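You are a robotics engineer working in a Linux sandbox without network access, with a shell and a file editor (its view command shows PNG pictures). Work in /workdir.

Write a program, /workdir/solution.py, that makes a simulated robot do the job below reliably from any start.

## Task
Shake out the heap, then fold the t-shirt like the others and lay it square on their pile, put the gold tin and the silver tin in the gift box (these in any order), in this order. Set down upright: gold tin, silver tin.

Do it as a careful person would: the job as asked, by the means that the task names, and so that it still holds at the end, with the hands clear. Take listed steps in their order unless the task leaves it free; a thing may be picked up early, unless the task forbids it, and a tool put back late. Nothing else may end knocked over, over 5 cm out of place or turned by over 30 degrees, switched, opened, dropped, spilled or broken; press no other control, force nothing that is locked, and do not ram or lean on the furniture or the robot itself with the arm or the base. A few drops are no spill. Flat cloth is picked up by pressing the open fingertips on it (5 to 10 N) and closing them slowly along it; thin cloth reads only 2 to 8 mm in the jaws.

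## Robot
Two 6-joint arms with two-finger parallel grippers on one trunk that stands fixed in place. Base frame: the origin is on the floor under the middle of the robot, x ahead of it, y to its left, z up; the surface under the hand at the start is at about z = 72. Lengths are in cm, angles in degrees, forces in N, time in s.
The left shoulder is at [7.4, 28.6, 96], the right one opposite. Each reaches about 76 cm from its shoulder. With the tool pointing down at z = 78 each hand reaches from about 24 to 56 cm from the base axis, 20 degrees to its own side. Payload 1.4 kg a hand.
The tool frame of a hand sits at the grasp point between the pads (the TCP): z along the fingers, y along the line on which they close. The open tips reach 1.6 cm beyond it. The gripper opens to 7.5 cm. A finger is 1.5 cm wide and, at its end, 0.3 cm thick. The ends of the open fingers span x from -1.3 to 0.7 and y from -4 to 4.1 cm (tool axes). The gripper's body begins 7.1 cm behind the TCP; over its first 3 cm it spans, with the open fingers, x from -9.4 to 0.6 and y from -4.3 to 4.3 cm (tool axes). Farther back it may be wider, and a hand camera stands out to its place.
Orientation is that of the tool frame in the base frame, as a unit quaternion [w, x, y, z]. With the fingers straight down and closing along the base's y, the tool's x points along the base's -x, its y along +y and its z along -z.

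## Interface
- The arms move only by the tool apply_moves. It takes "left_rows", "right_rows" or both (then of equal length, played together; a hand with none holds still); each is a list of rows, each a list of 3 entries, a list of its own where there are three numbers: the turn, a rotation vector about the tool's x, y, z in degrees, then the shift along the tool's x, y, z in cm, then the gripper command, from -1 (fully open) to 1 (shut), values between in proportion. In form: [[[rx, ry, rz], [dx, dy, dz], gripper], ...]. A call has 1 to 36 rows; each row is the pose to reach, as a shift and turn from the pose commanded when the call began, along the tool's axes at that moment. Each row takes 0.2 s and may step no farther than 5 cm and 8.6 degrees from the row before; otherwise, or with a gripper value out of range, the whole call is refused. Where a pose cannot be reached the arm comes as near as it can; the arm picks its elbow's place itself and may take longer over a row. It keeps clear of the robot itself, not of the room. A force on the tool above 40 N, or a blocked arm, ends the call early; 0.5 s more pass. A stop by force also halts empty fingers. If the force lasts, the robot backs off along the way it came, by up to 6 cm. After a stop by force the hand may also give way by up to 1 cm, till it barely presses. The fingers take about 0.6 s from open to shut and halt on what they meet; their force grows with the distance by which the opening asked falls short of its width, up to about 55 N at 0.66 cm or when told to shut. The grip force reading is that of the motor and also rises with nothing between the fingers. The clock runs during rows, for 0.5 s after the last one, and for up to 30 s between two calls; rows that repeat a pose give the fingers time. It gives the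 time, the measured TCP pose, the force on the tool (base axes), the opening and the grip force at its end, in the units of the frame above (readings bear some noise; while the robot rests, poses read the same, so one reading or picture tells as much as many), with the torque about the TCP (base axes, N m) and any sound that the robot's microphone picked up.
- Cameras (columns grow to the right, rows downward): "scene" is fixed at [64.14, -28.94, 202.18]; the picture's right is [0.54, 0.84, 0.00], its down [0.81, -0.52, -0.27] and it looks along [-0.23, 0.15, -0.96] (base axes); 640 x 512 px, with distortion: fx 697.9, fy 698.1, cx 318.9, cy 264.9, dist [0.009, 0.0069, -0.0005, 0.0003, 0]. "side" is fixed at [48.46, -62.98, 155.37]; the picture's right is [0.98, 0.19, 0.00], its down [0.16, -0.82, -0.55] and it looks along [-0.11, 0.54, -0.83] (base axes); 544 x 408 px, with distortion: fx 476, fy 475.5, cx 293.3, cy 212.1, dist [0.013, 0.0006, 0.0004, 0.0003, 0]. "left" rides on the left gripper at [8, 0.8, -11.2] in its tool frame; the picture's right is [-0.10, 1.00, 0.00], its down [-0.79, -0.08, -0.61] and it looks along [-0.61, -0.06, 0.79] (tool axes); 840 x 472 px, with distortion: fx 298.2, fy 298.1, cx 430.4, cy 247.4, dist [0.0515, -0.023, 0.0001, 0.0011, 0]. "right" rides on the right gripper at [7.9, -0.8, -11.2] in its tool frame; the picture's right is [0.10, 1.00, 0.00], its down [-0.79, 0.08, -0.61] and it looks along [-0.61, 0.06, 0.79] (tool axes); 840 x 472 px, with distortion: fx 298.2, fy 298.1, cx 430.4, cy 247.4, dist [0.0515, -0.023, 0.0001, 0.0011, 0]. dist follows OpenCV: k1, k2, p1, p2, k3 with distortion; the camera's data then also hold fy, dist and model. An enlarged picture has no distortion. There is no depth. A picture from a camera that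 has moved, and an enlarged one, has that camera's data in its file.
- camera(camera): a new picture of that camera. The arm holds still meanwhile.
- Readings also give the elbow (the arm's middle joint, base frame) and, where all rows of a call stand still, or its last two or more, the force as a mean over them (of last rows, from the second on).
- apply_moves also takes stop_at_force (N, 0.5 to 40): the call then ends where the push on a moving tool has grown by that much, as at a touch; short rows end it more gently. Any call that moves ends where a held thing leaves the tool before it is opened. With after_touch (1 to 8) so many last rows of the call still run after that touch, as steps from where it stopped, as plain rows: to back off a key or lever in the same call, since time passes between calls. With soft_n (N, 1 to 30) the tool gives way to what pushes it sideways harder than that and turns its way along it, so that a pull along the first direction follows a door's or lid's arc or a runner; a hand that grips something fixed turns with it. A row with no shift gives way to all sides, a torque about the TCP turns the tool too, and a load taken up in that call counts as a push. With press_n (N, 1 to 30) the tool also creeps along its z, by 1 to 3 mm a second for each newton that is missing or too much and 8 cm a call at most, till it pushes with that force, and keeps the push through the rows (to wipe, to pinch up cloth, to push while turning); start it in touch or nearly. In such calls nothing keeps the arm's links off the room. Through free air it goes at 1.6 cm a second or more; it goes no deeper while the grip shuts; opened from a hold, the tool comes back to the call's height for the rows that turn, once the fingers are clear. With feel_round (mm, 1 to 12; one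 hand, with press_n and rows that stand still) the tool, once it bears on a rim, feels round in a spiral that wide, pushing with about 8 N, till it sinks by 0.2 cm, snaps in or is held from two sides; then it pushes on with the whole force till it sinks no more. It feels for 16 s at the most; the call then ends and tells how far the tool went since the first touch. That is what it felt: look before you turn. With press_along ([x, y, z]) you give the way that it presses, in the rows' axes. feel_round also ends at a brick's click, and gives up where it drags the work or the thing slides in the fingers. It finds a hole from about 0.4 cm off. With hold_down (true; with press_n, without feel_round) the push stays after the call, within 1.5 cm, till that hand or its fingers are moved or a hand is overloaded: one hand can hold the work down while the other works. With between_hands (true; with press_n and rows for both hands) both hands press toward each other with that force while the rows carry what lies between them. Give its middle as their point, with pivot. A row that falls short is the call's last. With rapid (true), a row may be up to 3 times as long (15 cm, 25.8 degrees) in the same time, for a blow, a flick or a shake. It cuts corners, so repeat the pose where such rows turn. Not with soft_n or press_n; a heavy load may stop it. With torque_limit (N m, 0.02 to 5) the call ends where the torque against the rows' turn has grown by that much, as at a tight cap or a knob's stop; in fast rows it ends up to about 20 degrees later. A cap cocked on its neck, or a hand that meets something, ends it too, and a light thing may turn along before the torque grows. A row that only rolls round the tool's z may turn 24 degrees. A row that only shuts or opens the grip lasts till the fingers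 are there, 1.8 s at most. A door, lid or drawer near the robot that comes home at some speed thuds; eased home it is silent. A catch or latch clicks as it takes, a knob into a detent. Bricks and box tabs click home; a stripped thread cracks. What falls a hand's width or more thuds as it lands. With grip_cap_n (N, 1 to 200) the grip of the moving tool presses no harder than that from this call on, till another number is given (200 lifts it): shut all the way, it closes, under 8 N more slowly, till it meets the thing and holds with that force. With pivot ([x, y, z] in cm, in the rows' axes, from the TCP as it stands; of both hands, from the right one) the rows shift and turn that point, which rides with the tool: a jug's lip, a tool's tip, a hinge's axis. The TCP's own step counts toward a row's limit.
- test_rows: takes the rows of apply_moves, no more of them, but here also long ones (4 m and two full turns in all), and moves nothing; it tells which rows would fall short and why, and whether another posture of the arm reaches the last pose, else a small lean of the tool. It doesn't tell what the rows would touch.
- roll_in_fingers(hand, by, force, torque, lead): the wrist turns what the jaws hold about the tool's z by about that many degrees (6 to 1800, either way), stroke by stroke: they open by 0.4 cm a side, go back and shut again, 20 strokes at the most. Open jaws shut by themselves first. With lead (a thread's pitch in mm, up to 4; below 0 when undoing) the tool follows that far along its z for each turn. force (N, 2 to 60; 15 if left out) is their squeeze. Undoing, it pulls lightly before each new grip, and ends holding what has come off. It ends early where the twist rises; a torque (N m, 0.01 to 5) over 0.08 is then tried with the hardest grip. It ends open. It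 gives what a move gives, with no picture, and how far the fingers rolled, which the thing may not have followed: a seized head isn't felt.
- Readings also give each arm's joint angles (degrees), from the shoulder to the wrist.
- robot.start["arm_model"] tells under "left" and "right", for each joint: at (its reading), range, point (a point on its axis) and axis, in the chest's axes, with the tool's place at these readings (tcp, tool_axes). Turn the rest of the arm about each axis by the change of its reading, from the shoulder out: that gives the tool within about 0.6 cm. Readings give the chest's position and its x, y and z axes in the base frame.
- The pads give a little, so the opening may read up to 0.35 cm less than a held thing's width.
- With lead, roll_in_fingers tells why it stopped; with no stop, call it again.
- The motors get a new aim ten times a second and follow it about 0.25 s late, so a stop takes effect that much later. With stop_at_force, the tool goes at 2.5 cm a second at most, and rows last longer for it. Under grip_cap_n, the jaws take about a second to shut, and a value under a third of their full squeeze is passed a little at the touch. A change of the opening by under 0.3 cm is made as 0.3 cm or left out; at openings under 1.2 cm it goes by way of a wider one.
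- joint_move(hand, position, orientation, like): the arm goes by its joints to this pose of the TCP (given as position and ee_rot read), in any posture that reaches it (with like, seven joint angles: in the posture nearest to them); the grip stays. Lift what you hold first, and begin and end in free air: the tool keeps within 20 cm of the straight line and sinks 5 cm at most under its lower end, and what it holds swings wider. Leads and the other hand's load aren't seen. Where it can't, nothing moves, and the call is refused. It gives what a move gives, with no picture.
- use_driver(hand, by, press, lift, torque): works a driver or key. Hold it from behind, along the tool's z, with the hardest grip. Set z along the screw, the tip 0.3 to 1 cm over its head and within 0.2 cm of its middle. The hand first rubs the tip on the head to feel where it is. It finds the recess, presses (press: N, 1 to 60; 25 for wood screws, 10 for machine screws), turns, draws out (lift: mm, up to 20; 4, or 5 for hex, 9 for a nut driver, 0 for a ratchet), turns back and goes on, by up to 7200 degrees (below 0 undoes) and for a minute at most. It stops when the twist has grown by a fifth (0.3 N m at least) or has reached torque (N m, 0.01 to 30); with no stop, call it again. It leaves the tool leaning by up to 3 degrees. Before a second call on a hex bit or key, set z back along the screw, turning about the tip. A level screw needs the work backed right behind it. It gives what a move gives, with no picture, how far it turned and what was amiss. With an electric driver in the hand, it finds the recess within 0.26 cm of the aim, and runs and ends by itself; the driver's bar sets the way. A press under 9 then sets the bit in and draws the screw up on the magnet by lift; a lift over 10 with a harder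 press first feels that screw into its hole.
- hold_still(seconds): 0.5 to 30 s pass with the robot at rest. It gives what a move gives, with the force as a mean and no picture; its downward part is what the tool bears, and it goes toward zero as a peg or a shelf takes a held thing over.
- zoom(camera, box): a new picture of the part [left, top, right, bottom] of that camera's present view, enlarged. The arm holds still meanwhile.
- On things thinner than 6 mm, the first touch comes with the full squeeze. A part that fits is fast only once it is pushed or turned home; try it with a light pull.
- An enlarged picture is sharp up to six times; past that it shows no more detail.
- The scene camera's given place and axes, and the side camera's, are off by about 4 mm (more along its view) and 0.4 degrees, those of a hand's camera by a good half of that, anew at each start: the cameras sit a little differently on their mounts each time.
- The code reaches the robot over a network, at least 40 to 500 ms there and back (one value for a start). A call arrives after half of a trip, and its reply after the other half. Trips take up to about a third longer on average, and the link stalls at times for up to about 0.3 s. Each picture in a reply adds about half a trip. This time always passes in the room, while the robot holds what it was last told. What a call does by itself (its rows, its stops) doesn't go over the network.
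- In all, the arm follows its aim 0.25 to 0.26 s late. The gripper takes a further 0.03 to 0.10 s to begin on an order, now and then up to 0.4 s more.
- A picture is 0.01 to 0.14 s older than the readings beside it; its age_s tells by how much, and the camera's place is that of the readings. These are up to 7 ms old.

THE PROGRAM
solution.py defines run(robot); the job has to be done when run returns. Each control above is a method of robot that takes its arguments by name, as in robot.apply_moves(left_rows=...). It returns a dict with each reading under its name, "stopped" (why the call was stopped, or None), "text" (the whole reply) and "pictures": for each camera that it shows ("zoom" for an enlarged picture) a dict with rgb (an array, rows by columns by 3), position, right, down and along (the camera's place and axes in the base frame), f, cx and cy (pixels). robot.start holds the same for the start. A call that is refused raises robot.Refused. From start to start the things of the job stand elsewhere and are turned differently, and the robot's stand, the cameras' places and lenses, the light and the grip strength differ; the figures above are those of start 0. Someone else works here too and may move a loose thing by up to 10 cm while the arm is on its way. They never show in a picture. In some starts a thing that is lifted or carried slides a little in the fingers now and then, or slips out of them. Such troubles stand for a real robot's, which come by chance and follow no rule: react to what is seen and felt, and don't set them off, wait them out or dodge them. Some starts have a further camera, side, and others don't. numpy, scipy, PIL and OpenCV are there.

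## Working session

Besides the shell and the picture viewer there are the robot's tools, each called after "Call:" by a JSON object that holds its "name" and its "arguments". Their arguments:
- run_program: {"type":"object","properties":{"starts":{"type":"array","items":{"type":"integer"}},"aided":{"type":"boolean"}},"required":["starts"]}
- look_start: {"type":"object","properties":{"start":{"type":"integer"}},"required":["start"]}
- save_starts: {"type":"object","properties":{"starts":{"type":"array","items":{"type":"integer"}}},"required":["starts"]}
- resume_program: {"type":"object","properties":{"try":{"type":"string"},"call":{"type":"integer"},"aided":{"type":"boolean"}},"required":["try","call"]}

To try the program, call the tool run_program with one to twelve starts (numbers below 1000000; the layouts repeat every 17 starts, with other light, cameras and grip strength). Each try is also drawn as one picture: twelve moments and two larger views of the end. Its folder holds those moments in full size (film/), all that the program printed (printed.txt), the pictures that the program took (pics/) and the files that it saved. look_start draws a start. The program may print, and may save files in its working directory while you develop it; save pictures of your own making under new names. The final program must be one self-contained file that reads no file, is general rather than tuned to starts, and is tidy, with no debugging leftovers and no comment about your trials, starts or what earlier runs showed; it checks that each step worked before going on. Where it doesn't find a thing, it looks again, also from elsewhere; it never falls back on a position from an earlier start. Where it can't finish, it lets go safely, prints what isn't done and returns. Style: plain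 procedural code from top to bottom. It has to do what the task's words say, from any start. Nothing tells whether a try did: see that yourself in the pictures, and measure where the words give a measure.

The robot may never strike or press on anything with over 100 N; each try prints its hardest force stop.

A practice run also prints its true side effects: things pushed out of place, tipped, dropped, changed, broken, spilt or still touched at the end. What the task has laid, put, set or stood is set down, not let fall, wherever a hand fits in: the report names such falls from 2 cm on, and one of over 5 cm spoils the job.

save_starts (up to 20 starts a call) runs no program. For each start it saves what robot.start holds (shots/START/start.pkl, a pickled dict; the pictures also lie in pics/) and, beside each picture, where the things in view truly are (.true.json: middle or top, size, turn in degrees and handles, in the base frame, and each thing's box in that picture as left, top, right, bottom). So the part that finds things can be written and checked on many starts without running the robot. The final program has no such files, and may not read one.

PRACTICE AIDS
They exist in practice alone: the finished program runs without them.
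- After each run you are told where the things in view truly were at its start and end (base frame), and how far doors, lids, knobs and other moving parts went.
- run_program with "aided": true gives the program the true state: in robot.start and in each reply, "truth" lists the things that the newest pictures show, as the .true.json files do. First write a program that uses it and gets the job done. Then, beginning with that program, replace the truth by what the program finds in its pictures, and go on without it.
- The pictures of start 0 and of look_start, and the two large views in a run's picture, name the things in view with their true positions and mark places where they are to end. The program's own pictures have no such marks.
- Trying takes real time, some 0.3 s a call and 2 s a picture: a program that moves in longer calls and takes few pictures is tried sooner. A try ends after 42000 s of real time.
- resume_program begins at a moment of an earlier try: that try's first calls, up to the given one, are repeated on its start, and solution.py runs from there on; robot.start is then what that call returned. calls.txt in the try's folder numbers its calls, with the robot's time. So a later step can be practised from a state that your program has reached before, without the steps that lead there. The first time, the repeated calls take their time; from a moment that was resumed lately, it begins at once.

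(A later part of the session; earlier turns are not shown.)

```bash
cd /workdir && cat src/c_things.py src/e_pile.py
```

```text
# ------------------------------------------------------------------ survey

def look_at(robot, hand, spot, height=29):
    """A picture from a hand that stands back from the spot, so that its fingers don't hide it."""
    bearing = outward(hand, spot)
    out = np.clip(distance(spot, (6, 30 * SIDE[hand])) - 0.6 * height, 26, 50)
    pose = at(hand, (*(np.array([6, 30 * SIDE[hand]]) + out * unit(bearing)), TABLE + height), bearing, 20, 0, 7.5)
    move(robot, {hand: here(hand, (0, 0, max(0, 88 - position(hand)[2])))}, {hand: pose})
    return snap(robot, hand)


def locate_tray(robot, near=None):
    """The tray's middle and the direction from its tins to its box."""
    for camera in ('scene', 'left', 'right'):
        picture = snap(robot, camera) if camera == 'scene' else look_at(robot, camera, (45, 0) if near is None else near)
        box = find_box(picture)
        guess = box[0] if box else near
        tray = None if guess is None else find_tray(picture, guess, range(-90, 90, 5))
        if camera in HANDS:
            park(robot, camera)
        if tray:
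            return tray
    raise Failed('the tray was not found')


def locate_pile(robot):
    for bearing in (-45, -15, -80, -115):
        picture = look_at(robot, 'right', (6, -30) + 52 * unit(bearing))
        rough = find_pile(picture)
        pile = rough and find_pile(look_at(robot, 'right', rough[0]), rough[0])
        if pile:
            return pile[:2]
    raise Failed('the pile was not found')


def survey(robot):
    """Finds the tray, the table's edge, the pile and what else stands in the way."""
    place['cameras'] = list(robot.start['pictures'])
    park(robot, *HANDS)
    tray = place['tray'] = locate_tray(robot)
    place['tray home'] = rim_of((tray[0], max(tray[1], -9)))
    place['slant'], place['edge'] = find_edge(top_view(snap(robot, 'scene'), TABLE), tray)
    table = MAP @ unit(place['slant']) > place['edge'] + 2
    view = overview(robot, TABLE + 1.5, table & (MAP_X < 85) & (MAP_Y > 0) & (MAP_Y < 45))
    view = np.where(np.isnan(view), top_view(look_at(robot, 'left', (55, 28), 40), TABLE + 1.5), view)
    view = np.where(np.isnan(view), top_view(look_at(robot, 'left', (36, 26), 36), TABLE + 1.5), view)
    things = morph(known(view) & ~pale(view, 0.42) & ~cloth_colour(view), cv2.MORPH_OPEN, 0.75)
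    things &= table & (depth_in(MAP, *tray[:2], TRAY_SIZE) < -3) & (MAP_Y > tray[0][1])
    place['things'] = MAP[::3, ::3][things[::3, ::3]]
    dump('survey', view, [things])
    park(robot, 'left')


# -------------------------------------------------------------------- tray

RIM = (0.2 - TRAY_SIZE[0] / 2, 0)


def rim_of(tray):
    """The place on the near rim where the tray is held, and the tray's direction."""
    return np.array([*(tray[0] + turned(RIM, tray[1])), tray[1]])


def tray_passes(start, end, room):
    """Whether the tray clears the other things while its rim goes straight from start to end."""
    return not any((depth_in(place['things'], rim[:2] - turned(RIM, rim[2]), rim[2], TRAY_SIZE) > -room).any()
                   for rim in np.linspace(start, end, 9)[1:])


def tray_route(start, end):
    """The rim's way round the other things, with one bend as far to the left as may be."""
    low, high = sorted((start[1], end[1]))
    for room in (1.5, 0.5):
        for y in np.arange(high, low - 0.1, -1.5):
            bend = np.array([max(start[0], end[0]), y, 0])
            if tray_passes(start, bend, room) and tray_passes(bend, end, room):
                return [bend, end]
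    return None


def tray_parking():
    """A free place for the tray's rim, as far from the middle of the table as the left arm reaches."""
    spots = [np.array([x, y, 0]) for x in np.arange(40, 63, 1.5) for y in np.arange(8, 38, 1.5)
             if distance((x, y), (6, 30)) < 56]
    for spot in sorted(spots, key=lambda spot: -spot[1] - 0.25 * spot[0]):
        if tray_passes(spot, spot, 2.5) and tray_route(rim_of(place['tray']), spot):
            return spot
    raise Failed('there is no free place for the tray')


def slide_tray(robot, goal, leeway):
    """Takes the tray by its near rim and slides it till the rim is at the goal."""
    def pose(rim, lift=0, opening=None):
        tilt = np.interp(rim[0], (20, 28), (-16, -0.1))
        return tips_on(at('left', (*rim[:2], TABLE + 3), max(rim[2], -9), tilt, -90, opening), TRAY_FLOOR + lift)

    for _ in range(7):
        rim = start = rim_of(place['tray'])
        if distance(place['tray'][0], goal[:2] - turned(RIM, goal[2])) < leeway and abs(rim[2] - goal[2]) < 9:
            return
        for _ in range(3):
            move(robot, {'left': pose(rim, 14, 7.5)}, {'left': pose(rim, 7, 7.5)})
            seen = find_tray(snap(robot, 'left'), place['tray'][0], np.arange(-40, 41, 5) + rim[2])
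            place['tray'] = seen or place['tray']
            rim, before = rim_of(place['tray']), rim
            if distance(rim, before) < 3:
                break
        end = goal + (rim - start) * (1, 1, 0) * (distance(rim, start) < 3)
        pressed = pressing('left', pose(rim, 0, 3), 3)
        move(robot, {'left': pose(rim, 6.5, 3), 'rows': 3}, {'left': pose(rim, 2.5, 3)})
        move(robot, {'left': pose(rim, 0, 3)}, {'left': pressed}, {'left': shifted(pressed, opening=0), 'rows': 4},
             {'left': pose(rim, 0.5, 0)}, step=1.2)
        if 0.1 < gap('left') < 0.8:
            legs = [{'left': pose(bend + end - goal, 0.6)} for bend in tray_route(rim + goal - end, goal) or [goal]]
            if move(robot, *legs, step=2, turn=4):
                move(robot, {**legs[-1], 'rows': 2})
        held = np.array([*position('left')[:2], aimed['left'][BEARING] + aimed['left'][ROLL] + 90])
        let_go(robot, 'left')
        park(robot, 'left')
        place['tray'] = locate_tray(robot, held[:2] - turned(RIM, held[2]))
        log('tray', place['tray'], goal)
    raise Failed('the tray did not get to its place')


def clear_table(robot):
    """Slides the tray aside, which leaves room for the shirt between the arms."""
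    slide_tray(robot, tray_parking(), 4.5)
    things = place['things'][place['things'][:, 0] < 68]
    place['middle'] = np.clip(things[:, 1].min(initial=place['tray'][0][1] - TRAY_SIZE[1] / 2) - 28, -17, -10)


# -------------------------------------------------------------------- tins

def locate_tin(robot, kind):
    centre = place['tray'][0]
    for camera in ('scene', 'left', 'right'):
        picture = snap(robot, camera) if camera == 'scene' else look_at(robot, camera, centre)
        tin, box = find_tin(picture, kind, centre, 22), find_box(picture)
        if camera in HANDS:
            park(robot, camera)
        if tin is not None and box:
            return tin, box, find_tin(picture, 'silver' if kind == 'gold' else 'gold', centre, 22)
    raise Failed('the %s tin was not found' % kind)


def in_box(tin, box):
    return tin is not None and depth_in(tin, *box[:2], BOX_SIZE) > 1


def grip_bearings(hand, tin, box, other):
    """Bearings, first those at which the open fingers pass farthest from the box and the other tin."""
    def room(bearing):
        fingers = np.array([tin + side * 3.8 * unit(bearing + 90) for side in (1, -1)])
        from_tin = 9 if other is None else distance(fingers, other).min() - TIN_RADIUS
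        return min(2.5, from_tin, -depth_in(fingers, *box[:2], BOX_SIZE).max())

    straight = outward(hand, tin)
    return sorted(straight + np.arange(-100, 101, 10), key=lambda bearing: abs(bearing - straight) / 80 - room(bearing))


def put_tin_in_box(robot, kind):
    grip = TRAY_FLOOR + TIN_HEIGHT - 1
    for _ in range(5):
        tin, box, other = locate_tin(robot, kind)
        if in_box(tin, box):
            return
        hand = min(HANDS, key=lambda hand: distance(box[0], (6, 30 * SIDE[hand])))
        bearing = outward(hand, box[0])
        spread = 7 / (1.6 + abs(unit(bearing - box[1])).max())
        offset = spread * unit(bearing)
        if in_box(other, box):
            offset = max((offset, -offset), key=lambda offset: distance(box[0] + offset, other))
        tilt = max(0, *(at(hand, (*spot, grip + 7))[TILT] for spot in (tin, box[0] + offset)))

        def pose(spot, z, yaw, opening=np.nan):
            return np.array([*spot, z, yaw, tilt, 0, opening])

        bearings = [b for b in grip_bearings(hand, tin, box, other) if joint_margin(hand, pose(tin, grip + 5, b)) > 6]
        taking = next((b for b in bearings if reaches(robot, hand, pose(tin - (0.5, 0), grip - 0.5, b))), bearing)
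        move(robot, {hand: pose(tin, grip + 12, taking, 7.5)}, {hand: pose(tin, grip + 5, taking)})
        seen = find_tin(snap(robot, hand), kind, tin, 3.5)
        if seen is not None:
            move(robot, {hand: pose(seen, grip + 4, taking, 6.8)}, {hand: pose(seen, grip, taking)}, step=2)
        if seen is not None and np.linalg.norm(position(hand) - (*seen, grip)) < 1.3:
            move(robot, {hand: here(hand, opening=0), 'rows': 5}, grip_cap_n=25)
            taken_at = position(hand)[2]
            if abs(gap(hand) - 2 * TIN_RADIUS) < 0.7 and move(
                    robot, {hand: here(hand, (0, 0, 7))}, {hand: pose(box[0] + offset, taken_at + 7, bearing)}, step=2.5):
                box = find_box(snap(robot, hand), box[0]) or box
                move(robot, {hand: pose(box[0] + offset, taken_at + 6.5, bearing)})
                down = pose(box[0] + offset, taken_at + BOX_FLOOR - TRAY_FLOOR, bearing)
                move(robot, {hand: down}, {hand: pressing(hand, down, 2)}, step=1.5)
            move(robot, {hand: here(hand, opening=max(5.4, gap(hand)))}, grip_cap_n=200)
            move(robot, {hand: here(hand, (0, 0, 8))}, step=2.5)
        park(robot, hand)
    raise Failed('the %s tin did not get into the box' % kind)


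# ---------------------------------------------------------------------- pile
# Only one hand reaches the pile. A fingertip pressed on the near margin of its
# board draws it between the arms like a trailer, and pushes it back afterwards.

HITCH, AXLE = 13.8, 35.0


def hitch_of(board):
    return board[0] - HITCH * unit(board[1])


def trailed(hitch, angle, end):
    """The board's direction after its hitch has gone straight to the end."""
    way = heading(end - hitch)
    slew = math.tan(math.radians(wrap(angle - way)) / 2) * math.exp(distance(hitch, end) / AXLE)
    return angle + wrap(way + 2 * math.degrees(math.atan(slew)) - angle)


def board_stroke(board, goal):
    """Places of the hitch with the board's directions: a turn on the spot, then a stretch toward the goal."""
    axle, end = hitch_of(board) + AXLE * unit(board[1]), hitch_of(goal)
    choices = []
    for turn in range(-15, 16):
        angle = board[1] + turn
        start = axle - AXLE * unit(angle)
        for veer in range(-60, 61, 6):
            stop = start + min(13, distance(start, end) + abs(veer) / 6) * unit(heading(end - start) + veer)
            miss = trailed(stop, trailed(start, angle, stop), end) - goal[1]
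            choices.append((miss ** 2 + 0.6 * turn ** 2 + 12 * (distance(start, stop) + distance(stop, end)), angle, start, stop))
    _, angle, start, stop = min(choices, key=lambda choice: choice[0])
    return ([(axle - AXLE * unit(a), a) for a in np.linspace(board[1], angle, 3)]
            + [(hitch, trailed(start, angle, hitch)) for hitch in np.linspace(start, stop, 6)[1:]])


def find_board(picture, board, least=0.012):
    view = top_view(picture, BOARD_TOP)
    shown = known(view) & ~morph(teal(view) | badge(view), cv2.MORPH_DILATE, 0.5)
    shown &= depth_in(MAP, *board, BOARD_SIZE) > -9
    score = shown * (2.0 * ochre(view) - 1) * np.exp(-distance(MAP, picture['position']) / 25)
    expected = 0.0002 * np.clip(depth_in(MAP, *board, BOARD_SIZE), -9, 9)
    fit = fit_rectangle(score + expected, BOARD_SIZE, board[0], 7, board[1] + np.arange(-25, 26, 5), None)
    log('board', board[:2], fit[:2], 100 * fit[2])
    dump('board', view, lines=[turned(np.array([(1, 1), (1, -1), (-1, -1), (-1, 1)]) * BOARD_SIZE / 2, fit[1]) + fit[0]], box=(board[0][0] - 25, board[0][0] + 25, board[0][1] - 25, board[0][1] + 25))
    return fit[:2] if fit[2] > least else None


def hitch_depth(picture, board):
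    """How much farther along the board its hitch lies than thought, from a close look at the edge."""
    view, steps = top_view(picture, BOARD_TOP), np.arange(-4, 3, 0.125)
    rays = board[0] + turned(np.dstack(np.meshgrid(steps - BOARD_SIZE[0] / 2, np.arange(-6, 6.1, 0.5))), board[1])
    first = sample(ochre(view), rays).argmax(1)
    bare = sample(pale(view, 0.2), rays[np.arange(len(rays)), np.maximum(first - 6, 0)]) & (first > 0)
    return np.clip(np.median(steps[first[bare]]), -2, 2) if bare.sum() > 2 else 0


def finger_at(hitch, angle, side, lean, z):
    """The shut fingertip at the hitch, flat side to the pile and leaning away from it."""
    aslant = np.clip(outward('right', hitch) - angle, -50, 50)
    return tips_on(at('right', (*hitch, z + 1.7), angle + aslant, lean / unit(aslant)[0], side - aslant, 0), z)


def drag_board(robot, board, stroke):
    """One brisk stroke, since the fingertip creeps on the board while it is under load."""
    hitch, inward = hitch_of(board), unit(board[1])
    side = min((-90, 90), key=lambda side: max(abs(a + side - outward('right', spot)) for spot, a in stroke))
    way = unit(heading(stroke[-1][0] - stroke[0][0]))
    pushing = way @ inward
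    lean = 20 + 3.5 * pushing

    def finger(depth, z):
        return finger_at(hitch + depth * inward, board[1], side, lean, z)

    move(robot, {'right': finger(-1.7, PILE_TOP + 4), 'rows': 3})
    move(robot, {'right': finger(-0.7, BOARD_TOP + 2)}, step=2)
    depth = hitch_depth(snap(robot, 'right'), board) + 0.3 - 0.2 * pushing
    start = finger(depth, BOARD_TOP)
    move(robot, {'right': start}, {'right': pressing('right', start, 3)}, step=1)
    level = BOARD_TOP + position('right')[2] - start[Z]
    if level < BOARD_TOP + 2 and depth - hitch_depth(snap(robot, 'right'), board) > -0.9:
        stroke = stroke + [(stroke[-1][0] + (2.6 - pushing) * way, stroke[-1][1])]
        poses = [finger_at(spot + depth * inward, angle, side, lean, level) for spot, angle in stroke]
        force = 8 - 2.5 * way @ unit(start[BEARING])
        play(robot, plan([{'right': pressing('right', pose, force)} for pose in poses[1:]]
                         + [{'rows': 1}, {'right': shifted(poses[-2], (0, 0, 1)), 'rows': 2}], 3, 7))
        place['pile'] = (stroke[-3][0] + HITCH * unit(stroke[-3][1]), stroke[-3][1])
    move(robot, {'right': here('right', (*-unit(place['pile'][1]), 4))}, lifted(13, 'right'), step=3)


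def slide_board(robot, goal, leeway):
    for _ in range(16):
        hitch = hitch_of(place['pile'])
        spot = hitch - max(4, distance(hitch, (6, -30)) - 47) * unit(outward('right', hitch))
        go(robot, lifted(max(0, 88 - position('right')[2]), 'right'), {'right': at('right', (*spot, 88), opening=7.5)})
        seen = find_board(snap(robot, 'right'), place['pile'])
        place['pile'] = seen or locate_pile(robot)
        if seen and distance(hitch_of(seen), hitch) < 6:
            place.setdefault('pile home', seen)
            if distance(seen[0], goal[0]) < leeway and abs(seen[1] - goal[1]) < 4 * leeway:
                return
            drag_board(robot, seen, board_stroke(seen, goal))
    raise Failed('the board with the pile did not get to its place')


def pile_for(robot, hand, picture, pile, pose):
    """The pile's middle in the readings of a hand that stands at this pose, by a look at the board's corner under it."""
    board = find_board(picture, place['pile'])
    go(robot, {hand: shifted(pose, (0, 0, 9), 7.5)}, {hand: shifted(pose, (0, 0, 3), 7.5)})
    seen = board and find_board(snap(robot, hand), board)
    park(robot, hand)
    if not seen:
        return pile[0] + misfit[hand]
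    return pile[0] + seen[0] + turned(pose[:2] - board[0], seen[1] - board[1]) - pose[:2]


def take_packet(robot):
    """Takes both ends of the folded shirt's near edge."""
    view, shirt = see_shirt(robot)
    middle, angle, length = straight_edge(shirt, ASLANT - 90)
    foot = end_of(shirt, middle - 4 * unit(angle), angle - 90)
    grips = {'left': (2.0, 2.2, 0), 'right': (20.0, 2.2, 0)}
    log('packet', middle, angle, length, foot)
    for hand in ('right', 'left'):
        spot = end_of(shirt, foot + grips[hand][0] * unit(angle + 90), angle)
        yaw = max(angle + 90, outward(hand, spot) - 100)
        pinch(robot, view, {hand: on_table(hand, spot, yaw, 38 if hand == 'left' else 0)}, 5)
    return grips


def lay_on_pile(robot):
    picture = snap(robot, 'scene')
    pile = find_pile(picture, place['pile'][0]) or place['pile']
    centres = {}
    for hand in HANDS:
        corner = pile[0] + turned((-9 * SIDE[hand], -8), pile[1])
        centres[hand] = pile_for(robot, hand, picture, pile, tips_on(facing(hand, (*corner, PILE_TOP + 3), pile[1]), PILE_TOP))
    log('pile', pile, centres)
    grips = take_packet(robot)
    carry(robot, *({hand: facing(hand, position(hand) + by, ASLANT, 50 if hand == 'left' else 0) for hand in HANDS}
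                   for by in ((0, 0, 8), (6, 0, 40))), step=3)
    fold_sides(robot, grips, centres, pile[1], PILE_TOP)
```

```bash
cd /workdir && cat src/x_debug.py src/t1.py src/t3.py mk.sh ed.py
```

```text
import os, time
START = int(os.getcwd().split('start')[-1].split('_')[0]) if 'start' in os.getcwd() else 0
_LOG = open('log.txt', 'w')
NCALL = [0]
LIMIT = [3600]
TRUTH = {}
def log(*a):
    def f(v):
        if isinstance(v, (np.ndarray, float, np.floating)): return np.round(np.asarray(v, float), 2 if np.ndim(v) == 0 else 1).tolist()
        if isinstance(v, (tuple, list)): return [f(x) for x in v]
        if isinstance(v, dict): return {k: f(x) for k, x in v.items()}
        return v
    print(*[f(v) for v in a], file=_LOG, flush=True)
def note_truth(r):
    for t in r.get('truth', []) if isinstance(r.get('truth'), list) else []:
        if 'centre' in t: TRUTH[t['name'] + (' %d' % round((t['centre'][2] - 73.6) / 2.1) if t['name'].startswith('folded') else '')] = t
def shirt_truth():
    return TRUTH.get('teal promo t-shirt', {})
def which(p):
    if 'own_corners' not in shirt_truth(): return None
    c = np.array(shirt_truth()['own_corners']); d = np.linalg.norm(c[:, :len(p)] - p, axis=1)
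    return 'HHSS'[d.argmin()] + '%d:%.0f' % (d.argmin(), d.min())
class Spy:
    def __init__(s, robot):
        s.robot = robot; s.start = robot.start; s.Refused = robot.Refused; s.t0 = time.time(); note_truth(robot.start)
    def __getattr__(s, name):
        def call(**k):
            import sys
            f = sys._getframe(1); names = []
            while f and f.f_code.co_name != 'run':
                if f.f_code.co_name not in ('play', 'move', 'go', 'snap', 'overview', '<listcomp>', '<dictcomp>'): names.append(f.f_code.co_name)
                f = f.f_back
            if time.time() - s.t0 > LIMIT[0]: raise TimeoutError('time')
            r = getattr(s.robot, name)(**k); NCALL[0] += 1; note_truth(r)
            tag = '%d %s' % (NCALL[0], '<'.join(names[:2]))
            if name == 'apply_moves':
                parts = []
                for h in HANDS:
                    if h + '_rows' in k:
                        w, x, y, z = r[h + '_ee_rot']
                        e = np.degrees((Rotation.from_quat([x, y, z, w]).inv() * Rotation.from_matrix(rotation(aimed[h]))).magnitude())
                        parts.append('%s %s e%s %.0f° F%s w%.2f' % (h[0], ','.join('%.1f' % v for v in aimed[h][:3]) + ',' + ','.join('%.0f' % v for v in aimed[h][3:6]), ','.join('%.1f' % v for v in np.array(r[h + '_position']) - aimed[h][:3]), e, ','.join('%.0f' % v for v in r[h + '_ft_force']), r[h + '_grip_width']))
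                log(tag, 't=%.0f/%.0f' % (r['time'], time.time() - s.t0), ' | '.join(parts))
                extra = [l for l in r['text'].split('\n') if not l.startswith(('time', 'left_', 'right_', 'chest', 'truth')) and 'joints allow' not in l and 'stops so far' not in l]
                if extra or r['stopped']: log('    TEXT', (r['stopped'] or '')[:110], ' | '.join(extra)[:300])
            else:
                t = shirt_truth()
                log(tag, k.get('camera', name), *([np.array(t['own_corners']).round().astype(int).tolist(), 'neck', t.get('neck'), 'open', t.get('lies_open')] if t and k.get('camera') == 'scene' and 'own_corners' in t else []))
            return r
        return call
def dump(name, view, masks=(), points=(), box=(10, 95, -75, 45), lines=()):
    im = np.clip(np.nan_to_num(view) * 215, 0, 255).astype(np.uint8)[:, :, ::-1].copy()
    px = lambda p: (int((p[1] + 110) * PIXELS), int((p[0] + 40) * PIXELS))
    a, b = px((box[0], box[2])), px((box[1], box[3]))
    if box == (10, 95, -75, 45):
        import pickle
        with open('d_%03d_%s.pkl' % (NCALL[0], name), 'wb') as f:
            pickle.dump({'view': np.float16(view[a[1]:b[1], a[0]:b[0]]), 'truth': shirt_truth(), 'place': place, 'aimed': aimed, 'reading': {k: v for k, v in reading.items() if k not in ('pictures', 'truth', 'text')}}, f)
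    for m, c in zip(masks, ((0, 255, 255), (255, 0, 255), (0, 128, 255))):
        cv2.drawContours(im, cv2.findContours(m.astype(np.uint8), cv2.RETR_LIST, cv2.CHAIN_APPROX_NONE)[0], -1, c, 1)
    for p in points: cv2.circle(im, px(p), 4, (0, 0, 255), -1)
    for P in lines: cv2.polylines(im, [np.array([px(p) for p in P])], True, (0, 0, 255), 1)
    t = shirt_truth()
    if 'own_corners' in t:
        for i, p in enumerate(t['own_corners']): cv2.circle(im, px(p), 3, (255, 128, 0) if i < 2 else (255, 255, 255), -1)
        if t.get('neck'): cv2.circle(im, px(t['neck']), 3, (0, 255, 0), -1)
    cv2.imwrite('v_%03d_%s.png' % (NCALL[0], name), im[max(a[1], 0):b[1], max(a[0], 0):b[0]][::-1, ::-1])


def shift_heap(robot, to):
    take_heap(robot)
    move(robot, lifted(20, 'right'), {'right': at('right', (*to, 122))}, {'right': at('right', (*to, 78))})
    let_go(robot, 'right'); park(robot, 'right')


def tell():
    log('TRUE', [(k[-7:], t['centre'][:2], t['yaw']) for k, t in TRUTH.items() if k.startswith('folded') or 'board' in k])


def board_test(robot):
    global find_board
    fb = find_board
    def find_board(*a): r = fb(*a); tell(); return r
    try:
        survey(robot)
        log('tray', place['tray'], 'edge', place['slant'], place['edge'])
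        if abs(place['slant']) < 10:
            place['pile'] = locate_pile(robot)[:2]; log('pile', place['pile']); park(robot, 'right')
            clear_table(robot); log('middle', place['middle'])
            shift_heap(robot, (46, 0))
            slide_board(robot, (np.array([44, place['middle'] - 22]), -65), 3); park(robot, 'right')
            picture = snap(robot, 'scene')
            pile = find_pile(picture, place['pile'][0]); log('scene pile', pile)
            for hand in HANDS:
                corner = pile[0] + turned((-9 * SIDE[hand], -8), pile[1])
                pose = tips_on(facing(hand, (*corner, PILE_TOP + 3), pile[1]), PILE_TOP)
                log('pile for', hand, pile_for(robot, hand, picture, pile, pose))
            slide_board(robot, place['pile home'], 2); park(robot, 'right')
            shift_heap(robot, (48, -33))
            slide_tray(robot, place['tray home'], 2.5); log('tray', place['tray'])
        park(robot, *HANDS)
        for kind in ('gold', 'silver'):
            put_tin_in_box(robot, kind)
    except Failed as trouble:
        print('Not done:', trouble)


def run(robot):
    robot = Spy(robot); reading.update(robot.start)
    for hand in HANDS: take_measured_pose(hand)
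    if START in (8, 12, 28):
        return board_test(robot)
    try:
        survey(robot)
        log('tray', place['tray'], 'edge', place['slant'], place['edge'])
        place['pile'] = locate_pile(robot); park(robot, 'right')
        clear_table(robot); log('middle', place['middle'])
        take_heap(robot)
        while True:
            try:
                fold_on_table(robot)
                break
            except Failed as trouble:
                log('TROUBLE', str(trouble))
        see_shirt(robot)
        slide_board(robot, (np.array([44, place['middle'] - 22]), -65), 3); park(robot, 'right')
        lay_on_pile(robot)
        dump('laid', top_view(snap(robot, 'scene'), PILE_TOP + 1))
        slide_board(robot, place['pile home'], 2); park(robot, 'right')
    except (Failed, TimeoutError) as trouble:
        print('Not done:', trouble)


def resume(robot, run, call):
    import pickle, glob
    robot = Spy(robot); reading.update(robot.start)
    f = max(x for x in glob.glob('/workdir/runs/%s_start%d/d_*.pkl' % (run, START)) if int(x.split('d_')[-1][:3]) <= call)
    d = pickle.load(open(f, 'rb')); place.update(d['place']); aimed.update(d['aimed'])
    reading.update(robot.hold_still(seconds=0.5))
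    return robot


def zoom(robot, name, centre, z, cams=('scene', 'side'), reach=20):
    for cam in cams:
        p = CAMS.get(cam) or CAMS.setdefault(cam, snap(robot, cam))
        u, v = project(p, np.array([*centre, z])); h = p['f'] * reach / (np.array([*centre, z]) - p['position']).dot(p['along'])
        H, W = p['rgb'].shape[:2]
        r = robot.zoom(camera=cam, box=[max(0, int(u - h)), max(0, int(v - h)), min(W, int(u + h)), min(H, int(v + h))])['pictures']['zoom']
        cv2.imwrite('z_%03d_%s_%s.png' % (NCALL[0], name, cam), r['rgb'][:, :, ::-1])
CAMS = {}


GRIP = {'left': 3.0, 'right': 19.0}  # from the fold across the shirt
CAUGHT = 3.3


def take_side_line(robot):
    view, shirt, middle, angle = see_half_fold(robot, 20)
    mark = badge(view) & shirt
    foot = end_of(shirt, MAP[mark].mean(0) + turned((-3, 9), angle), angle)
    for hand in HANDS:
        pinch(robot, view, {hand: on_table(hand, foot - GRIP[hand] * unit(angle), angle, 22 if hand == 'right' else 0)}, 7, 8)
        if hand == 'left':
            tips = position(hand) + 1.6 * rotation(aimed[hand])[:, 2]
            carry(robot, {hand: tips_on(at(hand, (*tips[:2], TABLE + 4), -65, 32, 55), TABLE + 1.5)})


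def fold_sides(robot, centre, direction, level, name='', yaw=180):
    span = apart()
    def line(out, up, taut=0.7, more=0):
        poses = {}
        for hand in HANDS:
            spot = centre + turned((sum(GRIP.values()) / 2 - FOLDED[0] / 2 - SIDE[hand] * (16 + taut) / 2, out + more * (hand == 'left')), direction) + misfit[hand] / 2
            poses[hand] = tips_on(facing(hand, (*spot, level + up + 1), direction + yaw, 25 if hand == 'left' else 0), level + up)
        return poses

    carry(robot, line(-1, 39), {'rows': 2}, step=3.5)
    zoom(robot, name + 'hang', centre - (6, 0), level + 22, ('side',), 26)
    carry(robot, line(-1, 36), line(12.5, 24, more=1.5), step=2.5)
    zoom(robot, name + 'turn', centre + (6, 0), level + 10, ('side',))
    carry(robot, line(12, 13, more=1.5), line(6.5, 5), step=2.5)
    zoom(robot, name + 'mid', centre + (5, 0), level + 4, ('side',))
    carry(robot, line(-5.2, 3.5), step=2.5)
    carry(robot, line(-5.2, 2.2, 0))
    zoom(robot, name + 'down', centre, level + 4, ('side',))
    move(robot, {**{hand: shifted(pose, opening=5) for hand, pose in line(-10, 2.8, 0).items()}, 'rows': 4})
    move(robot, {hand: here(hand, (2, 0, 6)) for hand in HANDS}, step=2)
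    park(robot, *HANDS)
    zoom(robot, name + 'end', centre, level + 2)


def take_packet(robot, depth=4.3):
    view, shirt = see_shirt(robot, TABLE + 1.5)
    centre, angle, _ = fit_rectangle(2.0 * shirt - 1, FOLDED, MAP[shirt].mean(0), 3, ASLANT + np.arange(-10, 11, 5))
    foot = end_of(shirt, centre + turned((0, -5), angle), angle + 180)
    log('packet', centre, angle, foot)
    for hand in ('right', 'left'):
        spot = end_of(shirt, foot + GRIP[hand] * unit(angle), angle - 90) + (depth - 3.25) * unit(angle + 90)
        pinch(robot, view, {hand: on_table(hand, spot, max(angle, outward(hand, spot) - 105), 30 if hand == 'left' else 0)},
              6.5, 7, unit(angle + 90), TABLE + 1.5)


def run(robot):
    robot = resume(robot, '038', {11: 134, 1: 108}[START])
    try:
        take_side_line(robot)
        centre = np.array([max(place['edge'] + 14, 45), -10])
        carry(robot, lifted(8, *HANDS), {hand: facing(hand, pose[:3], 60, 22) for hand, pose in abreast((46, -6), 100, apart(), -30, 0).items()}, step=3)
        fold_sides(robot, centre, -85, TABLE, 'a')
        view, shirt = see_shirt(robot, TABLE + 1.5)
        log('rect', centre, cv2.minAreaRect(MAP[shirt]), 'badge', MAP[badge(view) & shirt].mean(0))
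        take_packet(robot)
        carry(robot, *({hand: facing(hand, position(hand) + by, -85, 35 if hand == 'left' else 0) for hand in HANDS}
                       for by in ((1, 0, 7), (8, 0, 22), (3, 0, 34))), step=3)
        fold_sides(robot, centre, -85, TABLE, 'b', 0)
        view, shirt = see_shirt(robot, TABLE + 1.5)
        log('rect', centre, cv2.minAreaRect(MAP[shirt]), 'badge', MAP[badge(view) & shirt].mean(0))
    except (Failed, TimeoutError) as trouble:
        print('Not done:', trouble)
#!/bin/bash
cat src/[a-e]_*.py src/x_debug.py "$@" > solution.py && python3 -m py_compile solution.py
def sub(path, *pairs):
    s=open(path).read()
    for a,b in pairs:
        if isinstance(a,tuple):
            i=s.index(a[0]); j=s.index(a[1],i) if a[1] else len(s); s=s[:i]+b+s[j:]
        else:
            assert s.count(a)==1,(path,a,s.count(a)); s=s.replace(a,b)
    open(path,'w').write(s)
```

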